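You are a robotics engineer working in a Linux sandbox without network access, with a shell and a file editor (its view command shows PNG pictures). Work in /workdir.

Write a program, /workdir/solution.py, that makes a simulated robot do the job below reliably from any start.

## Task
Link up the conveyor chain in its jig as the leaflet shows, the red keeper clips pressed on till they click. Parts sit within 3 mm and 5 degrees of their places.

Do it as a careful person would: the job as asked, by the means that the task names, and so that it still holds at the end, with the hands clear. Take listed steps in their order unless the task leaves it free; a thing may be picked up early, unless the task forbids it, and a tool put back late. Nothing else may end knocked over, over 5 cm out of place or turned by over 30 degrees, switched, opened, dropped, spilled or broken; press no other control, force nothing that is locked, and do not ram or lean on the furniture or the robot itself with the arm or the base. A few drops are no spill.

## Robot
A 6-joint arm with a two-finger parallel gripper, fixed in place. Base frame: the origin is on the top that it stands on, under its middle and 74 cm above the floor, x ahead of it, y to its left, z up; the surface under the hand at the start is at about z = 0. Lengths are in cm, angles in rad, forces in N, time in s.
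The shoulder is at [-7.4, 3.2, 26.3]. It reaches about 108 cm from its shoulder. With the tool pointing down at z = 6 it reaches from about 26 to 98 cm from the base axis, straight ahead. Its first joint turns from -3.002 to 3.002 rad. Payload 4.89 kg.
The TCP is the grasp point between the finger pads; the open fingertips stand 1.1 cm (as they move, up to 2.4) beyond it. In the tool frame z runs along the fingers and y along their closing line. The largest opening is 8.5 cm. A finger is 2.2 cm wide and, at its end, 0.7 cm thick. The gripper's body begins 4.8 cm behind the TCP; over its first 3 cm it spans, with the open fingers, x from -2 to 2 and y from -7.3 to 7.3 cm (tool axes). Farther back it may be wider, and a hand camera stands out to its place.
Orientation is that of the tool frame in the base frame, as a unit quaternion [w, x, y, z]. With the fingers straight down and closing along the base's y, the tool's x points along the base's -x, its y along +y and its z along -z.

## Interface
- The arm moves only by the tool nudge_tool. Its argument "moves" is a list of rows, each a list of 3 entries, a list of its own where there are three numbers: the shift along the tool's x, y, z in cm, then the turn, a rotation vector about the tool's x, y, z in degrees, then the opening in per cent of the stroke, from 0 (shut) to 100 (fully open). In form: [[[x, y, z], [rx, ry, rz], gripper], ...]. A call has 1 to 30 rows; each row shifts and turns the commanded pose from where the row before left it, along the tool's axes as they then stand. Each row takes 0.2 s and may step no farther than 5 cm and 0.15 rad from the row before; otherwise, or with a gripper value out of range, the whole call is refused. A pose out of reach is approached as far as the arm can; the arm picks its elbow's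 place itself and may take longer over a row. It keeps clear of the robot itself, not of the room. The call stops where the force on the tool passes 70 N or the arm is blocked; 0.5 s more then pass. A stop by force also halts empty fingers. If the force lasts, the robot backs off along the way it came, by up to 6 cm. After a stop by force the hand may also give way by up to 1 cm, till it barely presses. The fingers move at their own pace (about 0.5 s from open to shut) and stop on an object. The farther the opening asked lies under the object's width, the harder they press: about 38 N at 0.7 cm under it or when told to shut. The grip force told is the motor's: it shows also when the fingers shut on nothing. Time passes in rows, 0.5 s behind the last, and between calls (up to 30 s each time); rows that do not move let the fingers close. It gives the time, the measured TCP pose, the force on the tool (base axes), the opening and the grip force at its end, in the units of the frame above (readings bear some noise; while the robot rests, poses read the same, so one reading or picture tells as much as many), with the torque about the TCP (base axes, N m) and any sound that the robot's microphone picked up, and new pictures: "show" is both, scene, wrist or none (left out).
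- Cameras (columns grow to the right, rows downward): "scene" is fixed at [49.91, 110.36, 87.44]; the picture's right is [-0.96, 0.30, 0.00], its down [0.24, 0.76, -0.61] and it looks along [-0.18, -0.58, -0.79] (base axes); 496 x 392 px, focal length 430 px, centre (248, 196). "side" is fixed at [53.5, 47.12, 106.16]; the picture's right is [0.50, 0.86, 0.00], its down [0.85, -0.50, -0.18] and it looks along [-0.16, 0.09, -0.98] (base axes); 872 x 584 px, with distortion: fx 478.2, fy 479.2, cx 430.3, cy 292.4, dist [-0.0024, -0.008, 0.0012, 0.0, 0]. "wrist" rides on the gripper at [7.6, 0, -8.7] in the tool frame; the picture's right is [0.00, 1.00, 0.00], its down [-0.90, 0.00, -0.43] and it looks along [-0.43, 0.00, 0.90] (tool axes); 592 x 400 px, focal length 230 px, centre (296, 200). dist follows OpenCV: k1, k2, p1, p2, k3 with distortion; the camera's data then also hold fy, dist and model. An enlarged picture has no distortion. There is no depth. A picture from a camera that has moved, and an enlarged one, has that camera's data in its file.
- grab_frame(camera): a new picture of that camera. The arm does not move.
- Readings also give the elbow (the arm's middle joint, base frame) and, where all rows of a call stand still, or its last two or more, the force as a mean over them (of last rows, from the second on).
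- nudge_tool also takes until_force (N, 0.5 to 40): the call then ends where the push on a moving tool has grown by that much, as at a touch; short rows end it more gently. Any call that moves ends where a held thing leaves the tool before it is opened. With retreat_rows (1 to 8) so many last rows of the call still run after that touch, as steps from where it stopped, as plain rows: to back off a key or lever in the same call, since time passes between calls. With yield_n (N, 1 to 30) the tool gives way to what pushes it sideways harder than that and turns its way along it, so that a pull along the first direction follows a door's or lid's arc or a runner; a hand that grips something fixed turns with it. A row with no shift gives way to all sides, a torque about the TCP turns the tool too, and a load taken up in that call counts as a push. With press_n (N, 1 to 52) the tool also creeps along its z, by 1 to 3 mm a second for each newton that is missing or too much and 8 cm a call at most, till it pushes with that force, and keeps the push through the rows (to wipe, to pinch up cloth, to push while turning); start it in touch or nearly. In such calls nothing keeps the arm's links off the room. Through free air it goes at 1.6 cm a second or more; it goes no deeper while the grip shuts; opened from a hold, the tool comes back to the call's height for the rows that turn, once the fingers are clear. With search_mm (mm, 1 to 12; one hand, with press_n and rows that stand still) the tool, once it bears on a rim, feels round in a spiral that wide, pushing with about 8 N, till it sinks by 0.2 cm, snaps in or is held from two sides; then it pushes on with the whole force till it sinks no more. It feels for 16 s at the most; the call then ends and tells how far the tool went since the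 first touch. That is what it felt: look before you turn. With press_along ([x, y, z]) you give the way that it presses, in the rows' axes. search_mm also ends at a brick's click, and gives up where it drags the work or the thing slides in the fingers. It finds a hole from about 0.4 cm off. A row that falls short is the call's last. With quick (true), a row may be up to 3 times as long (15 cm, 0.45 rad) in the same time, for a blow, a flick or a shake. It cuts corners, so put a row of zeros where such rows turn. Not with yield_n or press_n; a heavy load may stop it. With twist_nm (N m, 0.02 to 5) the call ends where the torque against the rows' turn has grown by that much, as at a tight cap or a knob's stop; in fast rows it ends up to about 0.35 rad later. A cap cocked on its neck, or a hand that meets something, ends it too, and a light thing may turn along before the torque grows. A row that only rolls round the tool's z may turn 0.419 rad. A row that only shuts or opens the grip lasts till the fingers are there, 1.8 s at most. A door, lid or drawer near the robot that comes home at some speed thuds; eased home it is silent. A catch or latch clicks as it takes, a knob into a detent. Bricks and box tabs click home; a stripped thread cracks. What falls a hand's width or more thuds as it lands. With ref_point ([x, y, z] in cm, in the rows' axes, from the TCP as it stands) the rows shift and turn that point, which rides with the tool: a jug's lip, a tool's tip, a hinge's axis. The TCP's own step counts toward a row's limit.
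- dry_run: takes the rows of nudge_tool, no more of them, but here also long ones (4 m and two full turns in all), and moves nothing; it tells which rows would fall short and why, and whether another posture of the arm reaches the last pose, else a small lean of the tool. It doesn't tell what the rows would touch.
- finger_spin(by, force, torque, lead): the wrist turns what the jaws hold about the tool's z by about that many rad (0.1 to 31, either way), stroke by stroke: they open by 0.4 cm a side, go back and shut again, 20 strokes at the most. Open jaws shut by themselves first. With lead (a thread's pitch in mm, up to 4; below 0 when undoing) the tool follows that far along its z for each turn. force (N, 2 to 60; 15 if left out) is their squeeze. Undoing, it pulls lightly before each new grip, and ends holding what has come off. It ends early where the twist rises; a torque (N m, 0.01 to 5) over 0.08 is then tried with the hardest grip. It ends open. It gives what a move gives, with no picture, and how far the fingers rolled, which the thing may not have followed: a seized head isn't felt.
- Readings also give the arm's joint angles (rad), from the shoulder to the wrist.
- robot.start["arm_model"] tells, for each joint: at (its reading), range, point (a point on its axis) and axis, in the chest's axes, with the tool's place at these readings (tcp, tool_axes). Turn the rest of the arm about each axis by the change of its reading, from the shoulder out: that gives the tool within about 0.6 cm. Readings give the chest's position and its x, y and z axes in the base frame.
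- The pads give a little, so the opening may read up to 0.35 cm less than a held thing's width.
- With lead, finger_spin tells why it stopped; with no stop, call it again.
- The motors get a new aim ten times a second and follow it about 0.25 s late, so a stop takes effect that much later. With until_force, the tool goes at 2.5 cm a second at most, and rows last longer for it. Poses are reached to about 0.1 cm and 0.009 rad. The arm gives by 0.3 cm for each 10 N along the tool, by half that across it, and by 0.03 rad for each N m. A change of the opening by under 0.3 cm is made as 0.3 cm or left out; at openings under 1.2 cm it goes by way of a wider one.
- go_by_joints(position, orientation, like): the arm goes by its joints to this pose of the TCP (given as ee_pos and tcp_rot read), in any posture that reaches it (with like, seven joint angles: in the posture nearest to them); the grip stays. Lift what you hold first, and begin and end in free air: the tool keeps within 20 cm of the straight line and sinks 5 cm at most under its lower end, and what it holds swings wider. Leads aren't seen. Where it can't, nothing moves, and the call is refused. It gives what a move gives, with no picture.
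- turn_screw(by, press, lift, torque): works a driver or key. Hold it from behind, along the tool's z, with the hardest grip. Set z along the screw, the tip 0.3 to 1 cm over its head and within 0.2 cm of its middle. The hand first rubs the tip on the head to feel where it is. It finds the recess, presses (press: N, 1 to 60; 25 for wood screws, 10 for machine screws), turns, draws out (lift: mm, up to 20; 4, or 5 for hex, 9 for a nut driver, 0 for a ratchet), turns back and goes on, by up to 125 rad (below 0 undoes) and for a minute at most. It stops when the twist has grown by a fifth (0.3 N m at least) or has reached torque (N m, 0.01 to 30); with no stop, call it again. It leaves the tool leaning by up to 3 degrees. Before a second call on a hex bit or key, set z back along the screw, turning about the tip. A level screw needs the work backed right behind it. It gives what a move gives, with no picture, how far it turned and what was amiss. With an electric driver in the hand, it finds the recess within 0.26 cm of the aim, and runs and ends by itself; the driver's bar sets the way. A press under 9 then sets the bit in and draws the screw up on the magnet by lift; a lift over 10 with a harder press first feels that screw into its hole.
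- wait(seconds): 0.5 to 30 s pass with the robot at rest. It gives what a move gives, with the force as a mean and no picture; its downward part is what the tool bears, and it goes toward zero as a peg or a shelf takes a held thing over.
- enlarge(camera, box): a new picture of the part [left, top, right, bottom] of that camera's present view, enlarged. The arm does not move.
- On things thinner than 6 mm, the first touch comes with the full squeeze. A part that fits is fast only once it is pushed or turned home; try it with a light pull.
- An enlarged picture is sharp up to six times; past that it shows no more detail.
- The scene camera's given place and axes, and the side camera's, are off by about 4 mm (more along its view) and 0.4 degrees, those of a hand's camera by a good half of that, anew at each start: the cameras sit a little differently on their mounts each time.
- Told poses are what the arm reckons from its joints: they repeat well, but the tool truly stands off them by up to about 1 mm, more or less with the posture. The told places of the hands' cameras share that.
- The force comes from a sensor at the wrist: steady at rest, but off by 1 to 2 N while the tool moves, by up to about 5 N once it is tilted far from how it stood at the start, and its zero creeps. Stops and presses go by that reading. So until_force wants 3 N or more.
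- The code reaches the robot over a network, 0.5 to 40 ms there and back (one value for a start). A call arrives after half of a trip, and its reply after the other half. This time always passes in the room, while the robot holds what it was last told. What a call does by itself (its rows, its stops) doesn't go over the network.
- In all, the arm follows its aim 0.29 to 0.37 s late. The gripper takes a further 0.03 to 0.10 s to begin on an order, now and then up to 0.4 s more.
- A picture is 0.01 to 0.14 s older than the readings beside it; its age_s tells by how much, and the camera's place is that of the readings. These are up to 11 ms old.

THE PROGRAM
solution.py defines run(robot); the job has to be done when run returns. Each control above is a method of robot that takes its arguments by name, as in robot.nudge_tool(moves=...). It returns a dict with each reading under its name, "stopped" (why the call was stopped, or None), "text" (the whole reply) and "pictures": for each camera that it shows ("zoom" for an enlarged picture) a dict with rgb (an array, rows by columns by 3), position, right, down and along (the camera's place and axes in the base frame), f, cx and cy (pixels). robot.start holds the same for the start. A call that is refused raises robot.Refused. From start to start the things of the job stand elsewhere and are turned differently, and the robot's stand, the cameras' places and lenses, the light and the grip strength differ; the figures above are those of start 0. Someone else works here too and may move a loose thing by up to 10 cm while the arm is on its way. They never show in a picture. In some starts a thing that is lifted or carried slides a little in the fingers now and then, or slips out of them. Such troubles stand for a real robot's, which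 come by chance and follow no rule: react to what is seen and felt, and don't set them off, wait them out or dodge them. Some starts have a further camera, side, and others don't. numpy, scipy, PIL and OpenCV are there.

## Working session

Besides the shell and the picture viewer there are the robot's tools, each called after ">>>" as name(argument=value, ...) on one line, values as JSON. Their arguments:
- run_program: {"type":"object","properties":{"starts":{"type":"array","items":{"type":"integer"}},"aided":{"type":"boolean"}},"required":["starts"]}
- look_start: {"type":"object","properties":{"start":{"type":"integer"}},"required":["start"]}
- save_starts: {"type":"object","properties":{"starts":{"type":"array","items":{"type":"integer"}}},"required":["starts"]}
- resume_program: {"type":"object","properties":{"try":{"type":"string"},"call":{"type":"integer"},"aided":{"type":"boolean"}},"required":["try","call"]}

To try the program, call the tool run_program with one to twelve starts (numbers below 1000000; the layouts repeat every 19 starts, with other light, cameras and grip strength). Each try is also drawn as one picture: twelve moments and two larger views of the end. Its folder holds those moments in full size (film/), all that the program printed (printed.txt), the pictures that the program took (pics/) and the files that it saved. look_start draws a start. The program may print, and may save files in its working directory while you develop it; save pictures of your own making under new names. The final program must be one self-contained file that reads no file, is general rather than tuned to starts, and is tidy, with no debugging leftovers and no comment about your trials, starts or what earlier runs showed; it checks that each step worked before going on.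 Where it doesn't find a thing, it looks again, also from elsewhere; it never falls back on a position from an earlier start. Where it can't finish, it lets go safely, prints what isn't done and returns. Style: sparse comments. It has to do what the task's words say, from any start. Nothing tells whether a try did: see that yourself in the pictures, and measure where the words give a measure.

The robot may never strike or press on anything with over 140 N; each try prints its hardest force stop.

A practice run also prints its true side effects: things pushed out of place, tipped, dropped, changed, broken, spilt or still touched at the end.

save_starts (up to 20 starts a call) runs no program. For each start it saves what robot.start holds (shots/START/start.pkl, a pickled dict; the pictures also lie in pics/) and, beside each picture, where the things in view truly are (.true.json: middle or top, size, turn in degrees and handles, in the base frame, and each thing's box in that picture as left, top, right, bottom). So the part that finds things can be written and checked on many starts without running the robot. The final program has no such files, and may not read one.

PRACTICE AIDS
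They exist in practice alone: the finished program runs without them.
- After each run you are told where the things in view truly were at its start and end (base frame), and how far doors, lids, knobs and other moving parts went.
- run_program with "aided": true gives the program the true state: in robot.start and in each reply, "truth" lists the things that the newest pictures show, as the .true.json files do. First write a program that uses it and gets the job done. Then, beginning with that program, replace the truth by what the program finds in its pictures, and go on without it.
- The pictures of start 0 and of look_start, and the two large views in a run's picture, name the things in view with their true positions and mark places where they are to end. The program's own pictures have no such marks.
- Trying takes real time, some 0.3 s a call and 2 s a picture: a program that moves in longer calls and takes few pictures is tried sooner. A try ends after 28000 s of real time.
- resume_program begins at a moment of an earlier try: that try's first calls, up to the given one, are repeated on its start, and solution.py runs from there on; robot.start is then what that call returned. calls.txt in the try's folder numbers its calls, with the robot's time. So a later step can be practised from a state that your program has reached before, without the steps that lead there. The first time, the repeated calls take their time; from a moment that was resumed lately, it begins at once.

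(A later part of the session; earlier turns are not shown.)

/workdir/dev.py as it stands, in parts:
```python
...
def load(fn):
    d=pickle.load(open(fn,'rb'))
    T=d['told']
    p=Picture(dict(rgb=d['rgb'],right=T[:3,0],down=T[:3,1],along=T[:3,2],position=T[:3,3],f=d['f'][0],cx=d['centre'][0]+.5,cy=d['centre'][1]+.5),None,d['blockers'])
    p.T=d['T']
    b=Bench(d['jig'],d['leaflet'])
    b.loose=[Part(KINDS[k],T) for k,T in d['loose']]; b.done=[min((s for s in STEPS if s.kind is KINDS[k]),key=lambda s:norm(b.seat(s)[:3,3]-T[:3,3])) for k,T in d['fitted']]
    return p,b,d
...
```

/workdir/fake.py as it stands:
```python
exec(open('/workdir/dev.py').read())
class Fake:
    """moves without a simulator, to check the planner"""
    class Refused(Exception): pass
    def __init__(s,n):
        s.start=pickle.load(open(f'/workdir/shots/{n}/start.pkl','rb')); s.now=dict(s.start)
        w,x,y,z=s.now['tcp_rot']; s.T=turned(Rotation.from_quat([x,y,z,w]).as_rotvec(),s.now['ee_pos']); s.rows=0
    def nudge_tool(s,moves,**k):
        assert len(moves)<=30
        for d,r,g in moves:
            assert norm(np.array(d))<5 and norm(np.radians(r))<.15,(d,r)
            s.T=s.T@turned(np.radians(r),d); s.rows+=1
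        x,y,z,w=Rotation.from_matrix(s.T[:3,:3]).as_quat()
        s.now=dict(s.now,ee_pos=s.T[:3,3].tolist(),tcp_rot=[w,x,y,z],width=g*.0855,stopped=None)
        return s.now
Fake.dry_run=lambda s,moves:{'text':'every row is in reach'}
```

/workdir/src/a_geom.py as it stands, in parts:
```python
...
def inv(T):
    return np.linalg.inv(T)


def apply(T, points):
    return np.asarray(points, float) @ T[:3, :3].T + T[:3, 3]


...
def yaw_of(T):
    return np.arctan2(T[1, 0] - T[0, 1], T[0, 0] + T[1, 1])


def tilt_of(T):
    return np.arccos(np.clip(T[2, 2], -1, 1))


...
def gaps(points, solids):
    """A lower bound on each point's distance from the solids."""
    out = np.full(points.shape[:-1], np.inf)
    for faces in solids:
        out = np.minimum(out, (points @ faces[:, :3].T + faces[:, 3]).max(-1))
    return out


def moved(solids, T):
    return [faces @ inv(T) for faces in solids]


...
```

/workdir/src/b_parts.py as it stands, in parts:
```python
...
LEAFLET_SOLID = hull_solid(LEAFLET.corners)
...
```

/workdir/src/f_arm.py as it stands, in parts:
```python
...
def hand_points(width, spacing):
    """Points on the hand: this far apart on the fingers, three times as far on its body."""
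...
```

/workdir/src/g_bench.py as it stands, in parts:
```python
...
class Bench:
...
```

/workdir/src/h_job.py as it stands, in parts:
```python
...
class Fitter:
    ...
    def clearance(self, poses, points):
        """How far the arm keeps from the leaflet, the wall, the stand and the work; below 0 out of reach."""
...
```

>>> run_program(starts=[224,225,226,227,228,229])

```text
start 224: the program ran to its end; ended at 10 s after 6 calls; force stops 1, the hardest at 70 N; side effects: chain leaflet is still touched; picture: runs/037_start224/film.png
truly, at the start (base frame, cm): wide pin link middle [38.5, -28.3, 2.1], turned 8.0 degrees; wide side plate middle [44.8, -3.3, 1.4], turned -2.0 degrees; narrow pin link middle [54.6, -29.0, 2.1], turned 150.0 degrees; narrow side plate middle [54.5, -4.8, 1.4], turned 0.0 degrees; wide pin link middle [23.4, -7.0, 2.1], turned 63.0 degrees; wide side plate middle [65.5, -4.0, 1.4], turned 0.0 degrees; black roller link middle [88.5, -31.4, 1.2], turned -74.0 degrees; black roller link middle [66.3, -36.3, 1.2], turned -138.0 degrees; black roller link middle [77.4, -30.7, 1.2], turned 137.0 degrees; black roller link middle [84.1, -16.6, 1.2], turned 64.0 degrees; yellow vee carrier middle [29.2, -18.1, 1.2], turned -13.0 degrees; yellow vee carrier middle [81.3, -8.3, 1.2], turned 8.0 degrees; red keeper clip middle [34.3, -38.0, 0.5], turned 107.0 degrees; red keeper clip middle [67.6, -24.4, 0.5], turned 54.0 degrees; red keeper clip middle [46.0, -28.4, 0.5], turned 90.0 degrees; leaflet middle [58.1, 13.1, 13.3], turned 0.0 degrees
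truly, at the end (base frame, cm): wide pin link middle [38.5, -28.3, 2.1], turned 8.0 degrees; wide side plate middle [44.8, -3.3, 1.4], turned -2.0 degrees; narrow pin link middle [54.6, -29.0, 2.1], turned 150.0 degrees; narrow side plate middle [54.5, -4.8, 1.4], turned 0.0 degrees; wide pin link middle [23.4, -7.0, 2.1], turned 63.0 degrees; wide side plate middle [66.0, -3.8, 1.4], turned -1.0 degrees; black roller link middle [88.5, -31.4, 1.2], turned -74.0 degrees; black roller link middle [66.3, -36.3, 1.2], turned -138.0 degrees; black roller link middle [77.4, -30.7, 1.2], turned 137.0 degrees; black roller link middle [84.1, -16.6, 1.2], turned 64.0 degrees; yellow vee carrier middle [29.2, -18.1, 1.2], turned -13.0 degrees; yellow vee carrier middle [81.3, -8.3, 1.2], turned 8.0 degrees; red keeper clip middle [34.3, -38.0, 0.5], turned 107.0 degrees; red keeper clip middle [67.6, -24.4, 0.5], turned 54.0 degrees; red keeper clip middle [46.0, -28.4, 0.5], turned 90.0 degrees; leaflet middle [56.5, -1.6, 26.6], turned -88.0 degrees
Stopped: stopped in row 18: the force on the tool passed its limit at 70 N (the readings are from after the stop); the commanded pose is now the measured one
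Not done: the narrow pin link at 0 pitches from the jig's middle
Not done: the wide pin link at -2 pitches from the jig's middle
Not done: the wide pin link at 2 pitches from the jig's middle
Not done: the roller link at -1 pitches from the jig's middle
Not done: the roller link at 1 pitches from the jig's middle
Not done: the roller link at -3 pitches from the jig's middle
Not done: the roller link at 3 pitches from the jig's middle
Not done: the vee carrier at -2 pitches from the jig's middle
Not done: the vee carrier at 2 pitches from the jig's middle
Not done: the narrow side plate at 0 pitches from the jig's middle
Not done: the wide side plate at -2 pitches from the jig's middle
Not done: the wide side plate at 2 pitches from the jig's middle
Not done: the keeper clip at 0 pitches from the jig's middle
Not done: the keeper clip at -2 pitches from the jig's middle
Not done: the keeper clip at 2 pitches from the jig's middle

start 225: the program ran to its end; ended at 722 s after 438 calls; force stops 0; side effects: none; picture: runs/037_start225/film.png
truly, at the start (base frame, cm): wide pin link middle [82.5, -25.8, 2.1], turned -127.0 degrees; wide side plate middle [65.1, -40.7, 1.4], turned -176.0 degrees; narrow pin link middle [69.7, -16.8, 2.1], turned 142.0 degrees; narrow side plate middle [55.0, -39.8, 1.4], turned 180.0 degrees; wide pin link middle [82.2, -37.4, 2.1], turned -172.0 degrees; wide side plate middle [44.3, -41.7, 1.4], turned 175.0 degrees; black roller link middle [18.0, -41.3, 1.2], turned 93.0 degrees; black roller link middle [44.4, -17.9, 1.2], turned -144.0 degrees; black roller link middle [29.0, -21.9, 1.2], turned 105.0 degrees; black roller link middle [32.3, -40.4, 1.2], turned -158.0 degrees; yellow vee carrier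 middle [76.0, -52.2, 1.2], turned -76.0 degrees; yellow vee carrier middle [24.4, -32.2, 1.2], turned 40.0 degrees; red keeper clip middle [59.9, -13.7, 0.5], turned -3.0 degrees; red keeper clip middle [28.4, -10.1, 0.5], turned -27.0 degrees; red keeper clip middle [74.4, -8.5, 0.5], turned 36.0 degrees; leaflet middle [48.3, -60.8, 13.3], turned 179.0 degrees
truly, at the end (base frame, cm): wide pin link middle [44.9, -28.8, 2.9], turned -180.0 degrees; wide side plate middle [65.2, -28.7, 3.8], turned 180.0 degrees; narrow pin link middle [55.0, -27.5, 2.9], turned 0.0 degrees; narrow side plate middle [55.1, -27.5, 3.8], turned -180.0 degrees; wide pin link middle [65.2, -28.7, 2.9], turned 180.0 degrees; wide side plate middle [44.9, -28.8, 3.8], turned 180.0 degrees; black roller link middle [39.8, -27.5, 2.4], turned 180.0 degrees; black roller link middle [60.1, -27.5, 2.4], turned 0.0 degrees; black roller link middle [50.0, -27.5, 2.4], turned -180.0 degrees; black roller link middle [70.3, -27.5, 2.4], turned -180.0 degrees; yellow vee carrier middle [65.2, -31.2, 2.4], turned 180.0 degrees; yellow vee carrier middle [44.9, -31.2, 2.4], turned -180.0 degrees; red keeper clip middle [55.0, -27.5, 4.5], turned 0.0 degrees; red keeper clip middle [44.9, -27.5, 4.5], turned 0.0 degrees; red keeper clip middle [65.2, -27.5, 4.5], turned 0.0 degrees; leaflet middle [48.3, -60.8, 13.3], turned 179.0 degrees
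vee carrier: injected drop
keeper clip: stopped in row 15: the held thing left the tool
The chain is linked up and its three clips are on.

start 226: the program ran to its end; ended at 955 s after 588 calls; force stops 0; side effects: none; picture: runs/037_start226/film.png
truly, at the start (base frame, cm): wide pin link middle [20.3, 34.3, 2.1], turned -146.0 degrees; wide side plate middle [-1.0, 44.0, 1.4], turned 91.0 degrees; narrow pin link middle [24.0, 20.6, 2.1], turned -71.0 degrees; narrow side plate middle [0.4, 54.6, 1.4], turned 91.0 degrees; wide pin link middle [8.3, 26.7, 2.1], turned -109.0 degrees; wide side plate middle [-1.2, 65.2, 1.4], turned 91.0 degrees; black roller link middle [33.6, 74.5, 1.2], turned -132.0 degrees; black roller link middle [23.8, 75.6, 1.2], turned 161.0 degrees; black roller link middle [22.7, 91.4, 1.2], turned 144.0 degrees; black roller link middle [3.1, 88.3, 1.2], turned -140.0 degrees; yellow vee carrier middle [-3.3, 26.6, 1.2], turned 131.0 degrees; yellow vee carrier middle [-7.2, 83.9, 1.2], turned 45.0 degrees; red keeper clip middle [38.0, 49.4, 0.5], turned 96.0 degrees; red keeper clip middle [24.8, 53.8, 0.5], turned -102.0 degrees; red keeper clip middle [-1.4, 74.3, 0.5], turned 15.0 degrees; leaflet middle [-20.3, 49.8, 13.3], turned 91.0 degrees
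truly, at the end (base frame, cm): wide pin link middle [11.3, 44.9, 2.9], turned 90.0 degrees; wide side plate middle [11.2, 44.9, 3.8], turned 90.0 degrees; narrow pin link middle [12.6, 55.0, 2.9], turned -90.0 degrees; narrow side plate middle [12.6, 55.0, 3.8], turned 89.0 degrees; wide pin link middle [11.3, 65.2, 2.9], turned 90.0 degrees; wide side plate middle [11.3, 65.2, 3.8], turned 90.0 degrees; black roller link middle [12.6, 60.1, 2.4], turned 90.0 degrees; black roller link middle [12.5, 49.9, 2.4], turned -91.0 degrees; black roller link middle [12.5, 70.3, 2.4], turned 91.0 degrees; black roller link middle [12.5, 39.8, 2.4], turned -90.0 degrees; yellow vee carrier middle [8.8, 65.2, 2.4], turned 90.0 degrees; yellow vee carrier middle [8.8, 44.9, 2.4], turned -90.0 degrees; red keeper clip middle [12.5, 44.9, 4.5], turned 90.0 degrees; red keeper clip middle [12.6, 55.0, 4.5], turned -90.0 degrees; red keeper clip middle [12.6, 65.2, 4.5], turned -90.0 degrees; leaflet middle [-20.3, 49.8, 13.3], turned 91.0 degrees
narrow pin link: none found that can be picked up
roller link: injected drop
vee carrier: injected drop
The chain is linked up and its three clips are on.

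start 227: the program ran to its end; ended at 1625 s after 764 calls; force stops 0; side effects: none; picture: runs/037_start227/film.png
truly, at the start (base frame, cm): wide pin link middle [22.1, -26.4, 2.1], turned -9.0 degrees; wide side plate middle [41.6, -44.4, 1.4], turned -96.0 degrees; narrow pin link middle [8.3, -41.8, 2.1], turned -130.0 degrees; narrow side plate middle [41.4, -55.2, 1.4], turned -86.0 degrees; wide pin link middle [8.2, -28.7, 2.1], turned -84.0 degrees; wide side plate middle [40.8, -65.0, 1.4], turned -87.0 degrees; black roller link middle [19.2, -84.2, 1.2], turned -72.0 degrees; black roller link middle [23.1, -94.2, 1.2], turned -79.0 degrees; black roller link middle [16.7, -70.1, 1.2], turned -50.0 degrees; black roller link middle [35.0, -95.5, 1.2], turned 53.0 degrees; yellow vee carrier middle [38.7, -20.9, 1.2], turned -81.0 degrees; yellow vee carrier middle [47.9, -81.2, 1.2], turned -171.0 degrees; red keeper clip middle [15.9, -60.7, 0.5], turned -126.0 degrees; red keeper clip middle [20.0, -47.1, 0.5], turned -81.0 degrees; red keeper clip middle [34.1, -84.1, 0.5], turned -38.0 degrees; leaflet middle [61.0, -53.4, 13.3], turned -91.0 degrees
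truly, at the end (base frame, cm): wide pin link middle [28.8, -44.8, 2.9], turned -90.0 degrees; wide side plate middle [28.8, -65.2, 3.8], turned 90.0 degrees; narrow pin link middle [27.6, -55.0, 2.9], turned -90.0 degrees; narrow side plate middle [27.6, -55.0, 3.8], turned 90.0 degrees; wide pin link middle [28.8, -65.2, 2.9], turned -90.0 degrees; wide side plate middle [28.8, -44.8, 3.8], turned -90.0 degrees; black roller link middle [27.6, -60.1, 2.4], turned 90.0 degrees; black roller link middle [27.5, -39.8, 2.4], turned -90.0 degrees; black roller link middle [27.6, -49.9, 2.4], turned -90.0 degrees; black roller link middle [27.5, -70.3, 2.4], turned 90.0 degrees; yellow vee carrier middle [31.2, -44.8, 2.4], turned -90.0 degrees; yellow vee carrier middle [31.2, -65.2, 2.4], turned -90.0 degrees; red keeper clip middle [27.6, -55.0, 4.5], turned 90.0 degrees; red keeper clip middle [27.6, -65.2, 4.5], turned -90.0 degrees; red keeper clip middle [27.6, -44.9, 4.5], turned -90.0 degrees; leaflet middle [61.0, -53.4, 13.3], turned -91.0 degrees
wide pin link: stopped in row 6: the held thing left the tool
wide pin link: stopped in row 6: the held thing left the tool
roller link: none found that can be picked up
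roller link: stopped in row 4: the held thing left the tool
roller link: injected drop
vee carrier: none found that can be picked up
wide side plate: stopped in row 6: the held thing left the tool
wide side plate: the grip missed
wide side plate: none found that can be picked up
wide side plate: injected drop
keeper clip: injected drop
keeper clip: none found that can be picked up
keeper clip: injected drop
The chain is linked up and its three clips are on.

start 228: the program ran to its end; ended at 713 s after 410 calls; force stops 0; side effects: none; picture: runs/037_start228/film.png
truly, at the start (base frame, cm): wide pin link middle [40.3, 24.8, 2.1], turned 160.0 degrees; wide side plate middle [9.3, 44.2, 1.4], turned 96.0 degrees; narrow pin link middle [30.6, 37.2, 2.1], turned 59.0 degrees; narrow side plate middle [10.2, 55.0, 1.4], turned 90.0 degrees; wide pin link middle [5.9, 24.4, 2.1], turned -95.0 degrees; wide side plate middle [9.0, 65.5, 1.4], turned 90.0 degrees; black roller link middle [32.7, 86.0, 1.2], turned -165.0 degrees; black roller link middle [39.4, 62.5, 1.2], turned 39.0 degrees; black roller link middle [41.1, 71.9, 1.2], turned 173.0 degrees; black roller link middle [6.5, 75.8, 1.2], turned -158.0 degrees; yellow vee carrier middle [16.3, 29.4, 1.2], turned -134.0 degrees; yellow vee carrier middle [31.8, 75.7, 1.2], turned -75.0 degrees; red keeper clip middle [32.4, 52.6, 0.5], turned 24.0 degrees; red keeper clip middle [38.3, 35.4, 0.5], turned 83.0 degrees; red keeper clip middle [20.5, 82.3, 0.5], turned 45.0 degrees
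truly, at the end (base frame, cm): wide pin link middle [21.3, 44.8, 2.9], turned 90.0 degrees; wide side plate middle [21.4, 44.8, 3.8], turned 90.0 degrees; narrow pin link middle [22.5, 55.0, 2.9], turned -90.0 degrees; narrow side plate middle [22.6, 55.0, 3.8], turned 90.0 degrees; wide pin link middle [21.2, 65.2, 2.9], turned 90.0 degrees; wide side plate middle [21.2, 65.2, 3.8], turned 90.0 degrees; black roller link middle [22.5, 39.8, 2.4], turned -91.0 degrees; black roller link middle [22.6, 49.9, 2.4], turned 90.0 degrees; black roller link middle [22.5, 70.3, 2.4], turned 90.0 degrees; black roller link middle [22.5, 60.1, 2.4], turned 91.0 degrees; yellow vee carrier middle [18.9, 44.8, 2.4], turned 90.0 degrees; yellow vee carrier middle [18.8, 65.2, 2.4], turned 90.0 degrees; red keeper clip middle [22.5, 55.0, 4.5], turned 90.0 degrees; red keeper clip middle [22.6, 44.8, 4.5], turned 90.0 degrees; red keeper clip middle [22.5, 65.2, 4.5], turned 90.0 degrees; leaflet middle [-11.0, 54.6, 13.3], turned 89.0 degrees
roller link: injected drop
The chain is linked up and its three clips are on.

start 229: the program ran to its end; ended at 1372 s after 736 calls; force stops 0; side effects: none; picture: runs/037_start229/film.png
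truly, at the start (base frame, cm): wide pin link middle [46.6, 11.0, 2.1], turned 100.0 degrees; wide side plate middle [60.5, -2.5, 1.4], turned -45.0 degrees; narrow pin link middle [31.9, -10.3, 2.1], turned -147.0 degrees; narrow side plate middle [67.0, -10.7, 1.4], turned -45.0 degrees; wide pin link middle [30.2, -22.9, 2.1], turned -157.0 degrees; wide side plate middle [75.3, -17.3, 1.4], turned -45.0 degrees; black roller link middle [54.9, -50.1, 1.2], turned 33.0 degrees; black roller link middle [72.3, -41.6, 1.2], turned 170.0 degrees; black roller link middle [52.4, -29.8, 1.2], turned -69.0 degrees; black roller link middle [91.1, -44.9, 1.2], turned 55.0 degrees; yellow vee carrier middle [54.4, 16.6, 1.2], turned -166.0 degrees; yellow vee carrier middle [84.8, -27.2, 1.2], turned 68.0 degrees; red keeper clip middle [54.4, -38.6, 0.5], turned 34.0 degrees; red keeper clip middle [67.0, -50.0, 0.5], turned 174.0 degrees; red keeper clip middle [72.7, -6.9, 0.5], turned -65.0 degrees; leaflet middle [81.2, 3.4, 13.3], turned -45.0 degrees
truly, at the end (base frame, cm): wide pin link middle [52.0, -11.4, 2.9], turned -45.0 degrees; wide side plate middle [52.0, -11.5, 3.8], turned -45.0 degrees; narrow pin link middle [58.4, -19.4, 2.9], turned -45.0 degrees; narrow side plate middle [58.4, -19.4, 3.8], turned -45.0 degrees; wide pin link middle [66.4, -25.8, 2.9], turned -45.0 degrees; wide side plate middle [66.4, -25.8, 3.8], turned -45.0 degrees; black roller link middle [47.5, -8.7, 2.4], turned 134.0 degrees; black roller link middle [62.0, -23.1, 2.4], turned 135.0 degrees; black roller link middle [54.7, -15.9, 2.4], turned 136.0 degrees; black roller link middle [69.1, -30.3, 2.4], turned -45.0 degrees; yellow vee carrier middle [53.7, -9.7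, 2.4], turned -44.0 degrees; yellow vee carrier middle [68.1, -24.1, 2.4], turned -44.0 degrees; red keeper clip middle [58.4, -19.4, 4.5], turned 135.0 degrees; red keeper clip middle [51.1, -12.3, 4.5], turned 135.0 degrees; red keeper clip middle [65.5, -26.7, 4.5], turned -45.0 degrees; leaflet middle [81.2, 3.4, 13.3], turned -45.0 degrees
narrow pin link: none found that can be picked up
narrow pin link: injected drop
wide pin link: injected drop
roller link: injected drop
roller link: stopped in row 4: the held thing left the tool
wide side plate: stopped in row 5: the held thing left the tool
wide side plate: injected drop
keeper clip: stopped in row 4: the held thing left the tool
keeper clip: injected drop
The chain is linked up and its three clips are on.
```

```bash
cd /workdir; cat runs/037_start224/log.txt | cut -c1-260; cat runs/037_start224/calls.txt; ls runs/037_start224 runs/037_start224/pics
```

```text
[  2|   7]    call 30 {} t 7.5 hand [54.14  0.99 32.3 ] F [1.9 4.3 1.5] w 1.44 stopped in row 18: the force on the tool passed its limit at 70 N (the readings are from after the stop); the commanded pose is now the measured one {}
[  2|   7] CRASH Traceback (most recent call last):
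  File "solution.py", line 1910, in run
    stage()
    ~~~~~^^
  File "solution.py", line 1873, in work
    self.calibrate()
    ~~~~~~~~~~~~~~^^
  File "solution.py", line 1414, in calibrate
    if self.view_from(apply(bench.jig, (x, 1.5, JIG_TOP)), 22, yaws, (pitch, pitch / 2, 0)):
       ~~~~~~~~~~~~~~^^^^^^^^^^^^^^^^^^^^^^^^^^^^^^^^^^^^^^^^^^^^^^^^^^^^^^^^^^^^^^^^^^^^^^
  File "solution.py", line 1389, in view_from
    return self.go_to_any(self.camera_over(place, height, yaw, pitch) for pitch in pitches for yaw in yaws)
           ~~~~~~~~~~~~~~^^^^^^^^^^^^^^^^^^^^^^^^^^^^^^^^^^^^^^^^^^^^^^^^^^^^^^^^^^^^^^^^^^^^^^^^^^^^^^^^^^
  File "solution.py", line 1386, in go_to_any
    return any(self.allowed([H], self.outline(), 2.0)[0] and self.travel(H) for H in poses)
  File "solution.py", line 1386, in <genexpr>
    return any(self.allowed([H], self.outline(), 2.0)[0] and self.travel(H) for H in poses)
                                                             ~~~~~~~~~~~^^^
  File "solution.py", line 1374, in travel
    self.arm.run(poses)
    ~~~~~~~~~~~~^^^^^^^
  File "solution.py", line 1042, in run
    raise Stuck(stopped)
<run_path>.Stuck: stopped in row 18: the force on the tool passed its limit at 70 N (the readings are from after the stop); the commanded pose is now the measured one

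1 3.4 s nudge_tool
2 3.5 s dry_run
3 7.5 s nudge_tool
4 8.6 s nudge_tool
5 8.6 s dry_run
6 10.1 s nudge_tool
runs/037_start224:
calls.txt
film
film.png
log.txt
pics
printed.txt
solution.py

runs/037_start224/pics:
000_scene.json
000_scene.png
000_side.json
000_side.png
000_wrist.json
000_wrist.png
```

View /workdir/runs/037_start224/film.png

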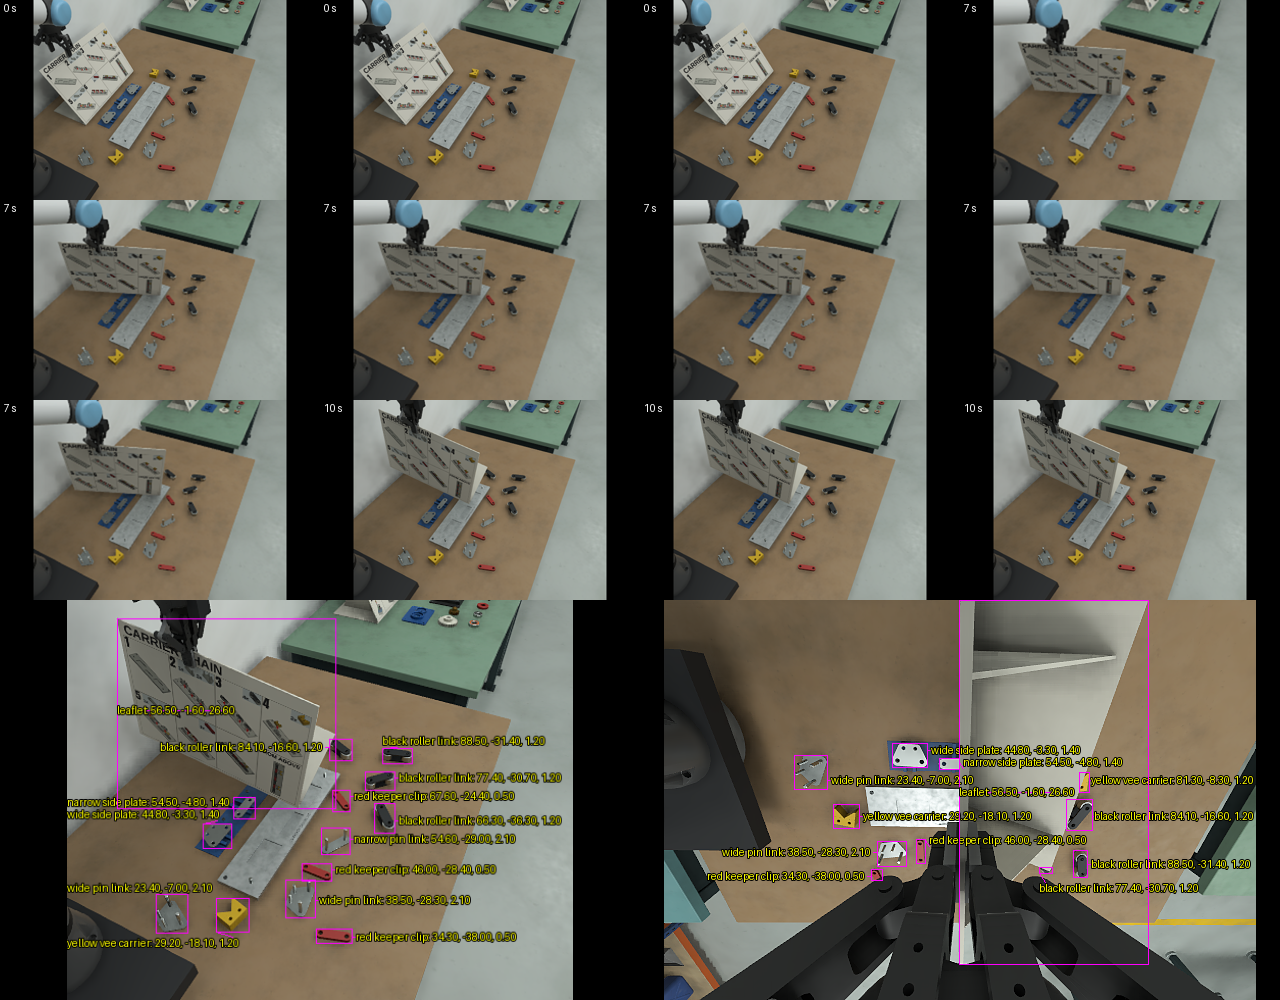

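>>> save_starts(starts=[224])

```text
shots/224: start.pkl, pics/000_scene.true.json, pics/000_wrist.true.json, pics/000_side.true.json
```

```bash
cd /workdir && ls shots | sort -n | tr '\n' ' '; cat > t46.py <<'EOF'
exec(open('/workdir/fake.py').read())
import os
B=pickle.load(open('tmp/benches.pkl','rb'))
for s in sorted(int(x) for x in os.listdir('shots') if x.isdigit()):
    r=Fake(s); f=Fitter(r); f.bench=b=Bench(*B[s%19]); H=f.arm.hand
    pts=apply(H,hand_points(8.5,0.6)); L=moved([LEAFLET_SOLID],b.leaflet)
    print(s,s%19,H[:3,3].round(0),'leaflet',apply(inv(b.leaflet),H[:3,3]).round(0),'yaw',round(np.degrees(yaw_of(inv(b.leaflet)@H))),'tilt',round(np.degrees(tilt_of(H))),'gap open %.1f shut %.1f'%(gaps(pts,L).min(),gaps(apply(H,hand_points(0.0,0.6)),L).min()),'clear %.1f'%f.clearance([H],hand_points(8.5,1.2))[0])
EOF
python t46.py
```

```text
0 1 2 3 4 5 6 7 8 9 10 11 12 13 14 15 16 17 18 37 38 47 48 49 50 51 52 53 54 55 56 57 58 60 61 62 63 64 224 0 0 [ 7. 64. 26.] leaflet [10. -8. 26.] yaw -90 tilt 0 gap open 15.4 shut 15.4 clear 8.3
1 1 [ 39. -49.  30.] leaflet [  7. -58.  30.] yaw 45 tilt 0 gap open 60.4 shut 62.3 clear 22.2
2 2 [ 47. -18.  29.] leaflet [-15. -26.  29.] yaw 1 tilt 0 gap open 31.4 shut 34.2 clear 9.9
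3 3 [34. 33. 43.] leaflet [-9. -6. 43.] yaw -45 tilt 0 gap open 22.7 shut 24.5 clear 5.9
4 4 [ 44. -15.  31.] leaflet [-15. -30.  31.] yaw 43 tilt 0 gap open 37.1 shut 39.1 clear 16.5
5 5 [ 0. 65. 35.] leaflet [ 8. -1. 35.] yaw -92 tilt 0 gap open 16.4 shut 16.2 clear 6.0
6 6 [ 31. -38.  33.] leaflet [-20. -49.  33.] yaw 0 tilt 0 gap open 53.9 shut 56.7 clear 16.0
7 7 [-1. 47. 35.] leaflet [-8.  1. 35.] yaw -90 tilt 0 gap open 15.3 shut 14.7 clear 3.7
8 8 [ 60. -18.  33.] leaflet [  1. -19.  33.] yaw 47 tilt 0 gap open 28.1 shut 30.0 clear 28.1
9 9 [ 31. -45.  29.] leaflet [ -0. -57.  29.] yaw 45 tilt 0 gap open 59.1 shut 61.1 clear 18.6
10 10 [41. 35. 30.] leaflet [ -2. -55.  30.] yaw -46 tilt 0 gap open 58.1 shut 59.0 clear 24.1
11 11 [ 41. -42.  32.] leaflet [12. -6. 32.] yaw 177 tilt 0 gap open 16.1 shut 18.9 clear 16.1
12 12 [53. 16. 33.] leaflet [ 1.  7. 33.] yaw 1 tilt 0 gap open 5.5 shut 8.3 clear 5.5
13 13 [ 38. -35.  29.] leaflet [-27. -41.  29.] yaw -1 tilt 0 gap open 44.1 shut 46.9 clear 12.4
14 14 [ 19. -39.  33.] leaflet [-12. -65.  33.] yaw 45 tilt 0 gap open 68.7 shut 70.7 clear 10.1
15 15 [50. -6. 31.] leaflet [ -9. -10.  31.] yaw -3 tilt 0 gap open 18.6 shut 21.4 clear 2.8
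16 16 [58. -8. 26.] leaflet [ -9. -43.  26.] yaw -180 tilt 0 gap open 45.4 shut 48.2 clear 26.5
17 17 [-7. 57. 29.] leaflet [ 7. -3. 29.] yaw -91 tilt 0 gap open 12.3 shut 12.3 clear 12.3
18 18 [ 39. -20.  30.] leaflet [-34. -13.  30.] yaw 91 tilt 0 gap open 24.5 shut 23.9 clear 15.6
37 18 [ 22. -45.  32.] leaflet [ -8. -29.  32.] yaw 91 tilt 0 gap open 39.5 shut 38.9 clear 16.5
38 0 [-13.  37.  43.] leaflet [-18.  12.  43.] yaw -90 tilt 0 gap open 15.6 shut 14.3 clear -0.4
47 9 [60. 24. 28.] leaflet [-28.  13.  28.] yaw 45 tilt 0 gap open 4.3 shut 4.2 clear 4.3
48 10 [-6. 64. 28.] leaflet [-14.  -0.  28.] yaw -46 tilt 0 gap open 9.4 shut 10.4 clear 9.4
49 11 [48.  8. 28.] leaflet [  3. -56.  28.] yaw 177 tilt 0 gap open 57.2 shut 60.0 clear 16.6
50 12 [40. 18. 32.] leaflet [-11.   8.  32.] yaw 1 tilt 0 gap open 4.4 shut 6.8 clear 4.4
51 13 [ 50. -32.  24.] leaflet [-15. -38.  24.] yaw -1 tilt 0 gap open 39.4 shut 42.2 clear 15.8
52 14 [61. -9. 28.] leaflet [ -3. -15.  28.] yaw 45 tilt 0 gap open 22.4 shut 24.4 clear 22.4
53 15 [ 59. -11.  30.] leaflet [  0. -15.  30.] yaw -3 tilt 0 gap open 23.0 shut 25.7 clear 7.5
54 16 [ 42. -17.  31.] leaflet [  6. -34.  31.] yaw -180 tilt 0 gap open 39.4 shut 42.2 clear 16.0
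55 17 [-22.  42.  26.] leaflet [-8. 12. 26.] yaw -91 tilt 0 gap open 1.0 shut 0.4 clear 0.3
56 18 [ 18. -48.  26.] leaflet [ -5. -32.  26.] yaw 91 tilt 0 gap open 39.1 shut 38.5 clear 16.2
57 0 [42. 37. 30.] leaflet [-17. -44.  30.] yaw -90 tilt 0 gap open 47.5 shut 47.5 clear 15.6
58 1 [64. -1. 30.] leaflet [-9. -6. 30.] yaw 45 tilt 0 gap open 16.0 shut 18.0 clear 16.0
60 3 [26. 43. 33.] leaflet [-8.  6. 33.] yaw -45 tilt 0 gap open 7.3 shut 9.3 clear 7.3
61 4 [62. -2. 33.] leaflet [-11.  -9.  33.] yaw 44 tilt 0 gap open 19.4 shut 21.5 clear 19.4
62 5 [48. 25. 29.] leaflet [-33. -48.  29.] yaw -92 tilt 0 gap open 51.2 shut 51.2 clear 17.9
63 6 [ 43. -13.  30.] leaflet [ -8. -25.  30.] yaw 0 tilt 0 gap open 31.2 shut 34.0 clear 5.4
64 7 [45. 17. 29.] leaflet [-38. -44.  29.] yaw -90 tilt 0 gap open 47.9 shut 47.9 clear 13.2
224 15 [49. 18. 28.] leaflet [-8. 14. 28.] yaw -3 tilt 0 gap open 2.7 shut -0.6 clear 1.9
```

View /workdir/runs/037_start224/pics/000_wrist.png

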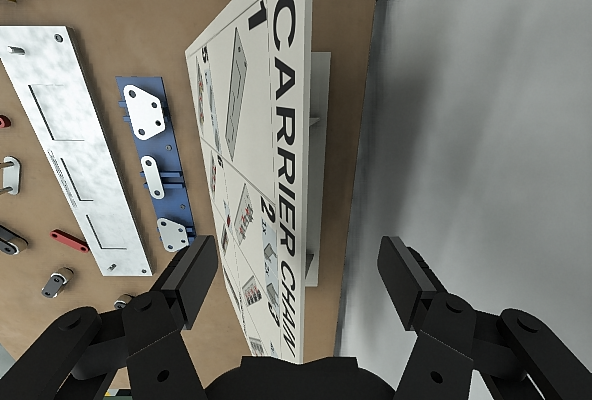

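>>> save_starts(starts=[400,401,402,403,404,405,406,407,408,409,410,411,412,413,414,415,416,417,418,419])

```text
shots/400: start.pkl, pics/000_scene.true.json, pics/000_wrist.true.json, pics/000_side.true.json
shots/401: start.pkl, pics/000_scene.true.json, pics/000_wrist.true.json, pics/000_side.true.json
shots/402: start.pkl, pics/000_scene.true.json, pics/000_wrist.true.json, pics/000_side.true.json
shots/403: start.pkl, pics/000_scene.true.json, pics/000_wrist.true.json, pics/000_side.true.json
shots/404: start.pkl, pics/000_scene.true.json, pics/000_wrist.true.json, pics/000_side.true.json
shots/405: start.pkl, pics/000_scene.true.json, pics/000_wrist.true.json, pics/000_side.true.json
shots/406: start.pkl, pics/000_scene.true.json, pics/000_wrist.true.json, pics/000_side.true.json
shots/407: start.pkl, pics/000_scene.true.json, pics/000_wrist.true.json, pics/000_side.true.json
shots/408: start.pkl, pics/000_scene.true.json, pics/000_wrist.true.json, pics/000_side.true.json
shots/409: start.pkl, pics/000_scene.true.json, pics/000_wrist.true.json, pics/000_side.true.json
shots/410: start.pkl, pics/000_scene.true.json, pics/000_wrist.true.json, pics/000_side.true.json
shots/411: start.pkl, pics/000_scene.true.json, pics/000_wrist.true.json, pics/000_side.true.json
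shots/412: start.pkl, pics/000_scene.true.json, pics/000_wrist.true.json, pics/000_side.true.json
shots/413: start.pkl, pics/000_scene.true.json, pics/000_wrist.true.json, pics/000_side.true.json
shots/414: start.pkl, pics/000_scene.true.json, pics/000_wrist.true.json, pics/000_side.true.json
shots/415: start.pkl, pics/000_scene.true.json, pics/000_wrist.true.json, pics/000_side.true.json
shots/416: start.pkl, pics/000_scene.true.json, pics/000_wrist.true.json, pics/000_side.true.json
shots/417: start.pkl, pics/000_scene.true.json, pics/000_wrist.true.json, pics/000_side.true.json
shots/418: start.pkl, pics/000_scene.true.json, pics/000_wrist.true.json, pics/000_side.true.json
shots/419: start.pkl, pics/000_scene.true.json, pics/000_wrist.true.json, pics/000_side.true.json
```

>>> save_starts(starts=[420,421,422,423,424,425,426,427,428,429,430,431,432,433,434,435,436,437,438,439])

```text
shots/420: start.pkl, pics/000_scene.true.json, pics/000_wrist.true.json, pics/000_side.true.json
shots/421: start.pkl, pics/000_scene.true.json, pics/000_wrist.true.json, pics/000_side.true.json
shots/422: start.pkl, pics/000_scene.true.json, pics/000_wrist.true.json, pics/000_side.true.json
shots/423: start.pkl, pics/000_scene.true.json, pics/000_wrist.true.json, pics/000_side.true.json
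shots/424: start.pkl, pics/000_scene.true.json, pics/000_wrist.true.json, pics/000_side.true.json
shots/425: start.pkl, pics/000_scene.true.json, pics/000_wrist.true.json, pics/000_side.true.json
shots/426: start.pkl, pics/000_scene.true.json, pics/000_wrist.true.json, pics/000_side.true.json
shots/427: start.pkl, pics/000_scene.true.json, pics/000_wrist.true.json, pics/000_side.true.json
shots/428: start.pkl, pics/000_scene.true.json, pics/000_wrist.true.json, pics/000_side.true.json
shots/429: start.pkl, pics/000_scene.true.json, pics/000_wrist.true.json, pics/000_side.true.json
shots/430: start.pkl, pics/000_scene.true.json, pics/000_wrist.true.json, pics/000_side.true.json
shots/431: start.pkl, pics/000_scene.true.json, pics/000_wrist.true.json, pics/000_side.true.json
shots/432: start.pkl, pics/000_scene.true.json, pics/000_wrist.true.json, pics/000_side.true.json
shots/433: start.pkl, pics/000_scene.true.json, pics/000_wrist.true.json, pics/000_side.true.json
shots/434: start.pkl, pics/000_scene.true.json, pics/000_wrist.true.json, pics/000_side.true.json
shots/435: start.pkl, pics/000_scene.true.json, pics/000_wrist.true.json, pics/000_side.true.json
shots/436: start.pkl, pics/000_scene.true.json, pics/000_wrist.true.json, pics/000_side.true.json
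shots/437: start.pkl, pics/000_scene.true.json, pics/000_wrist.true.json, pics/000_side.true.json
shots/438: start.pkl, pics/000_scene.true.json, pics/000_wrist.true.json, pics/000_side.true.json
shots/439: start.pkl, pics/000_scene.true.json, pics/000_wrist.true.json, pics/000_side.true.json
```

>>> save_starts(starts=[440,441,442,443,444,445,446,447,448,449,450,451,452,453,454,455,456,457,458,459])

```text
shots/440: start.pkl, pics/000_scene.true.json, pics/000_wrist.true.json, pics/000_side.true.json
shots/441: start.pkl, pics/000_scene.true.json, pics/000_wrist.true.json, pics/000_side.true.json
shots/442: start.pkl, pics/000_scene.true.json, pics/000_wrist.true.json, pics/000_side.true.json
shots/443: start.pkl, pics/000_scene.true.json, pics/000_wrist.true.json, pics/000_side.true.json
shots/444: start.pkl, pics/000_scene.true.json, pics/000_wrist.true.json, pics/000_side.true.json
shots/445: start.pkl, pics/000_scene.true.json, pics/000_wrist.true.json, pics/000_side.true.json
shots/446: start.pkl, pics/000_scene.true.json, pics/000_wrist.true.json, pics/000_side.true.json
shots/447: start.pkl, pics/000_scene.true.json, pics/000_wrist.true.json, pics/000_side.true.json
shots/448: start.pkl, pics/000_scene.true.json, pics/000_wrist.true.json, pics/000_side.true.json
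shots/449: start.pkl, pics/000_scene.true.json, pics/000_wrist.true.json, pics/000_side.true.json
shots/450: start.pkl, pics/000_scene.true.json, pics/000_wrist.true.json, pics/000_side.true.json
shots/451: start.pkl, pics/000_scene.true.json, pics/000_wrist.true.json, pics/000_side.true.json
shots/452: start.pkl, pics/000_scene.true.json, pics/000_wrist.true.json, pics/000_side.true.json
shots/453: start.pkl, pics/000_scene.true.json, pics/000_wrist.true.json, pics/000_side.true.json
shots/454: start.pkl, pics/000_scene.true.json, pics/000_wrist.true.json, pics/000_side.true.json
shots/455: start.pkl, pics/000_scene.true.json, pics/000_wrist.true.json, pics/000_side.true.json
shots/456: start.pkl, pics/000_scene.true.json, pics/000_wrist.true.json, pics/000_side.true.json
shots/457: start.pkl, pics/000_scene.true.json, pics/000_wrist.true.json, pics/000_side.true.json
shots/458: start.pkl, pics/000_scene.true.json, pics/000_wrist.true.json, pics/000_side.true.json
shots/459: start.pkl, pics/000_scene.true.json, pics/000_wrist.true.json, pics/000_side.true.json
```

>>> save_starts(starts=[460,461,462,463,464,465,466,467,468,469,470,471,472,473,474,475,476,477,478,479])

```text
shots/460: start.pkl, pics/000_scene.true.json, pics/000_wrist.true.json, pics/000_side.true.json
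shots/461: start.pkl, pics/000_scene.true.json, pics/000_wrist.true.json, pics/000_side.true.json
shots/462: start.pkl, pics/000_scene.true.json, pics/000_wrist.true.json, pics/000_side.true.json
shots/463: start.pkl, pics/000_scene.true.json, pics/000_wrist.true.json, pics/000_side.true.json
shots/464: start.pkl, pics/000_scene.true.json, pics/000_wrist.true.json, pics/000_side.true.json
shots/465: start.pkl, pics/000_scene.true.json, pics/000_wrist.true.json, pics/000_side.true.json
shots/466: start.pkl, pics/000_scene.true.json, pics/000_wrist.true.json, pics/000_side.true.json
shots/467: start.pkl, pics/000_scene.true.json, pics/000_wrist.true.json, pics/000_side.true.json
shots/468: start.pkl, pics/000_scene.true.json, pics/000_wrist.true.json, pics/000_side.true.json
shots/469: start.pkl, pics/000_scene.true.json, pics/000_wrist.true.json, pics/000_side.true.json
shots/470: start.pkl, pics/000_scene.true.json, pics/000_wrist.true.json, pics/000_side.true.json
shots/471: start.pkl, pics/000_scene.true.json, pics/000_wrist.true.json, pics/000_side.true.json
shots/472: start.pkl, pics/000_scene.true.json, pics/000_wrist.true.json, pics/000_side.true.json
shots/473: start.pkl, pics/000_scene.true.json, pics/000_wrist.true.json, pics/000_side.true.json
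shots/474: start.pkl, pics/000_scene.true.json, pics/000_wrist.true.json, pics/000_side.true.json
shots/475: start.pkl, pics/000_scene.true.json, pics/000_wrist.true.json, pics/000_side.true.json
shots/476: start.pkl, pics/000_scene.true.json, pics/000_wrist.true.json, pics/000_side.true.json
shots/477: start.pkl, pics/000_scene.true.json, pics/000_wrist.true.json, pics/000_side.true.json
shots/478: start.pkl, pics/000_scene.true.json, pics/000_wrist.true.json, pics/000_side.true.json
shots/479: start.pkl, pics/000_scene.true.json, pics/000_wrist.true.json, pics/000_side.true.json
```

```bash
cd /workdir; ls shots | wc -l; cat shots/224/pics/000_scene.true.json | python -c "
import json,sys
d=json.load(sys.stdin); print([t for t in d['things'] if t['name']=='leaflet'])"; sed -n 1,207p src/c_pic.py
```

```text
119
[{'name': 'leaflet', 'centre': [58.1, 13.1, 13.3], 'size': [42.0, 19.3, 26.5], 'yaw': 0.0, 'tilt': 0, 'foot_top_z': [0.0, 26.5], 'box': [10, 43, 196, 246]}]


# ---------------------------------------------------------------- pictures

class Picture:
    def __init__(self, data, correction=None, blockers=()):
        self.rgb = np.asarray(data["rgb"], np.float32)
        self.told = np.eye(4)
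        u, _, vt = np.linalg.svd(np.array([data["right"], data["down"], data["along"]], float).T)
        self.told[:3, :3] = u @ vt
        self.told[:3, 3] = data["position"]
        self.T = self.told if correction is None else self.told @ correction
        self.f = np.array([data["f"], data.get("fy") or data["f"]], float)
        self.centre = np.array([data["cx"], data["cy"]], float) - 0.5
        self.dist = np.array(data["dist"], float) if data.get("dist") is not None else None
        self.size = np.array(self.rgb.shape[1::-1])
        self.blockers = list(blockers)
        self.fields = {}
        self.wanted = 1.0

    @property
    def eye(self):
        return self.T[:3, 3]

    def within(self, frame):
        """The same picture, placed in another frame."""
        other = copy(self)
        other.T, other.blockers = inv(frame) @ self.T, moved(self.blockers, inv(frame))
        return other

    def pixels(self, local):
        q = local[..., :2] / np.maximum(local[..., 2:], 1e-3)
        if self.dist is not None:
            r2 = np.minimum((q * q).sum(-1, keepdims=True), 2.0)
            q = q * (1 + self.dist[0] * r2 + self.dist[1] * r2 ** 2)
        return q * self.f + self.centre

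    def project(self, points):
        return self.pixels(apply(inv(self.T), points))

    def inside(self, uv, margin=2):
        return ((uv >= margin) & (uv <= self.size - 1 - margin)).all(-1)

    def scale(self, point):
        """Pixels to the cm at a point."""
        return self.f[0] / max(apply(inv(self.T), point)[2], 1.0)

    def behind(self, solids):
        """The same picture, with more things that hide what lies behind them."""
        other = copy(self)
        other.blockers = self.blockers + solids
        return other

    def tensor(self, sigma):
        """Colour gradient products (xx, xy, yy), in units of the grain."""
        sigma = round(float(np.clip(sigma, 0.7, 8)), 1)
        if sigma not in self.fields:
            smooth = cv2.GaussianBlur(np.log(self.rgb + 25), (0, 0), sigma)
            gx = cv2.Sobel(smooth, cv2.CV_32F, 1, 0, scale=0.125)
            gy = cv2.Sobel(smooth, cv2.CV_32F, 0, 1, scale=0.125)
            J = np.dstack([(gx * gx).sum(2), (gx * gy).sum(2), (gy * gy).sum(2)])
            grain = np.percentile((J[..., 0] + J[..., 2])[::3, ::3], 40)
            self.fields[sigma] = self.wanted * J / (grain + (0.008 / sigma) ** 2)
        return self.fields[sigma]

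    def edges_of(self, shape, T):
        back = inv(T)
        points, tangents = shape.view(apply(back, self.eye), moved(self.blockers, back))
        uv = self.project(apply(T, points))
        along = self.project(apply(T, points + 0.01 * tangents)) - uv
        normals = along[:, ::-1] * (1, -1) / (norm(along)[:, None] + 1e-12)
        keep = self.inside(uv) & (norm(along) > 0.003 * self.scale(T[:3, 3]))
        return points[keep], uv[keep], normals[keep]


def sample(image, uv):
    flat = np.asarray(uv, np.float32).reshape(-1, 2)
    flat = np.vstack([flat, np.zeros((-len(flat) % 512 or 512, 2), np.float32)])
    out = cv2.remap(image, flat.reshape(-1, 512, 2), None, cv2.INTER_LINEAR,
                    borderMode=cv2.BORDER_CONSTANT)
    n = np.size(uv) // 2
    return out.reshape((-1,) + image.shape[2:])[:n].reshape(np.shape(uv)[:-1] + image.shape[2:])


def crossings(picture, uv, normals, reach, sigma):
    """Edges that cross the normals: their offsets and how clear they are (0 to 1)."""
    steps = np.arange(-np.ceil(reach) - 1, np.ceil(reach) + 1.5, 0.5)
    J = sample(picture.tensor(sigma), uv[:, None] + steps[:, None] * normals[:, None])
    nx, ny = normals[:, :1], normals[:, 1:]
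    power = J[..., 0] * nx * nx + 2 * J[..., 1] * nx * ny + J[..., 2] * ny * ny
    clear = np.clip(power / (J[..., 0] + J[..., 2] + 1e-6), 0, 1) ** 4 * power / (power + 6)
    g = ndimage.gaussian_filter1d(np.sqrt(np.maximum(power, 0)), 1.0, axis=1)
    a, b, c = g[:, :-2], g[:, 1:-1], g[:, 2:]
    peak = (b > a) & (b >= c)
    offset = steps[1:-1] + 0.25 * np.where(peak, (a - c) / np.minimum(a - 2 * b + c, -1e-9), 0)
    return offset, clear[:, 1:-1] * peak


def match(offset, clear, width):
    """For each normal the likeliest offset of its edge, and a weight."""
    w = clear * np.exp(-0.5 * (offset / width) ** 2)
    total = w.sum(1)
    return (w * offset).sum(1) / (total + 1e-9), total / (total + 0.2)


def stepped(T, step):
    """T shifted by step[:3] and turned about its origin by step[3:], in base axes."""
    out = turned(step[3:]) @ T
    out[:3, 3] = T[:3, 3] + step[:3]
    return out


def support(picture, shape, T):
    """The share of the shape's visible edges that the picture shows, and their length."""
    _, uv, normals = picture.edges_of(shape, T)
    if len(uv) < 8:
        return 0.0, 0.0
    width = max(0.8, 0.025 * picture.scale(T[:3, 3]))
    offset, clear = crossings(picture, uv, normals, 2.5 * width, fine_sigma(picture, T))
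    share = (clear * np.exp(-0.5 * (offset / width) ** 2)).max(1).mean()
    return float(share), len(uv) * shape.step


def fine_sigma(picture, T):
    return np.clip(0.025 * picture.scale(T[:3, 3]), 0.8, 1.5)


def refine(pictures, shape, T, freedom, slack=0.2, camera_freedom=(0,) * 6):
    """Fits the pose to the edges. freedom: how far each of its six values may stray.

    With camera_freedom, the camera's place on its mount is fitted too, in the pictures themselves.
    """
    freedom = np.r_[freedom, camera_freedom].astype(float)
    free = np.flatnonzero(freedom)
    strayed = np.zeros(12)
    for reach in np.r_[np.geomspace(slack, 0.02, 9), 0.02, 0.02]:
        H = np.diag(1 / freedom[free] ** 2)
        g = -H @ strayed[free]
        for picture in pictures:
            points, uv, normals = picture.edges_of(shape, T)
            if len(uv) < 8:
                continue
            width = max(0.7, reach * picture.scale(apply(T, points.mean(0))))
            offset, weight = match(
                *crossings(picture, uv, normals, 2.5 * width, fine_sigma(picture, T)), width)
            nudged = [inv(picture.T @ turned(d[9:], d[6:9])) @ stepped(T, d[:6])
                      for d in 1e-3 * np.eye(12)[free]]
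            A = np.stack([((picture.pixels(apply(N, points)) - uv) * normals).sum(1) for N in nudged], 1) * 1e3
            weight = weight / (3 * width) ** 2
            H += A.T @ (A * weight[:, None])
            g += A.T @ (weight * offset)
        step = np.zeros(12)
        step[free] = np.linalg.solve(H, g)
        strayed += step
        T = stepped(T, step[:6])
        for picture in pictures:
            picture.T = picture.T @ turned(step[9:], step[6:9])
    return T


def direction_field(picture, sigma):
    J = picture.tensor(max(0.8, 0.6 * sigma))
    total = J[..., 0] + J[..., 2] + 8
    field = np.dstack([(J[..., 0] - J[..., 2]) / total, 2 * J[..., 1] / total])
    return cv2.GaussianBlur(field, (0, 0), max(0.5, 0.5 * sigma))


def scan(picture, shape, poses, shifts, spacing):
    """Edge agreement for each pose (rows) under each shift (columns)."""
    field = direction_field(picture, 0.5 * spacing * picture.scale(poses[0][:3, 3]))
    scores = np.zeros((len(poses), len(shifts)))
    local_shifts = (shifts @ picture.T[:3, :3]).astype(np.float32)
    for i, T in enumerate(poses):
        points, _, normals = picture.edges_of(shape, T)
        if len(points) < 8:
            continue
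        some = slice(None, None, max(1, len(points) // 110))
        local = apply(inv(picture.T) @ T, points[some]).astype(np.float32)
        nx, ny = normals[some].T
        got = sample(field, picture.pixels(local + local_shifts[:, None]))
        scores[i] = (got[..., 0] @ (nx * nx - ny * ny) + got[..., 1] @ (2 * nx * ny)) / len(nx)
    return scores


def disc(radius, spacing):
    line = np.arange(-round(radius / spacing), round(radius / spacing) + 1) * spacing
    grid = np.stack(np.meshgrid(line, line, [0.0]), -1).reshape(-1, 3)
    return grid[norm(grid) <= radius + spacing / 2]


def locate(picture, shape, T, radius, swing, freedom, spacing=0.16, tries=3):
    """The best fit within a radius and a yaw swing of T, and its support."""
    yaws = np.linspace(-swing, swing, 2 * int(np.ceil(swing * 3 / spacing / 1.3)) + 1)
    pivot = pose(*apply(T, shape.middle))
    poses = [pivot @ pose(yaw=a) @ inv(pivot) @ T for a in yaws]
    shifts = disc(radius, spacing)
    scores = scan(picture, shape, poses, shifts, spacing)
    best = (T, 0.0)
    for _ in range(tries):
        i, j = np.unravel_index(scores.argmax(), scores.shape)
        if scores[i, j] <= 0:
            break
        fit = refine([picture], shape, pose(*shifts[j]) @ poses[i], freedom, 0.6 * spacing)
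        best = max(best, (fit, support(picture, shape, fit)[0]), key=lambda b: b[1])
        near = np.outer(abs(yaws - yaws[i]) < spacing, norm(shifts - shifts[j]) < 1.5 * spacing)
        scores[near] = 0
    return best
```

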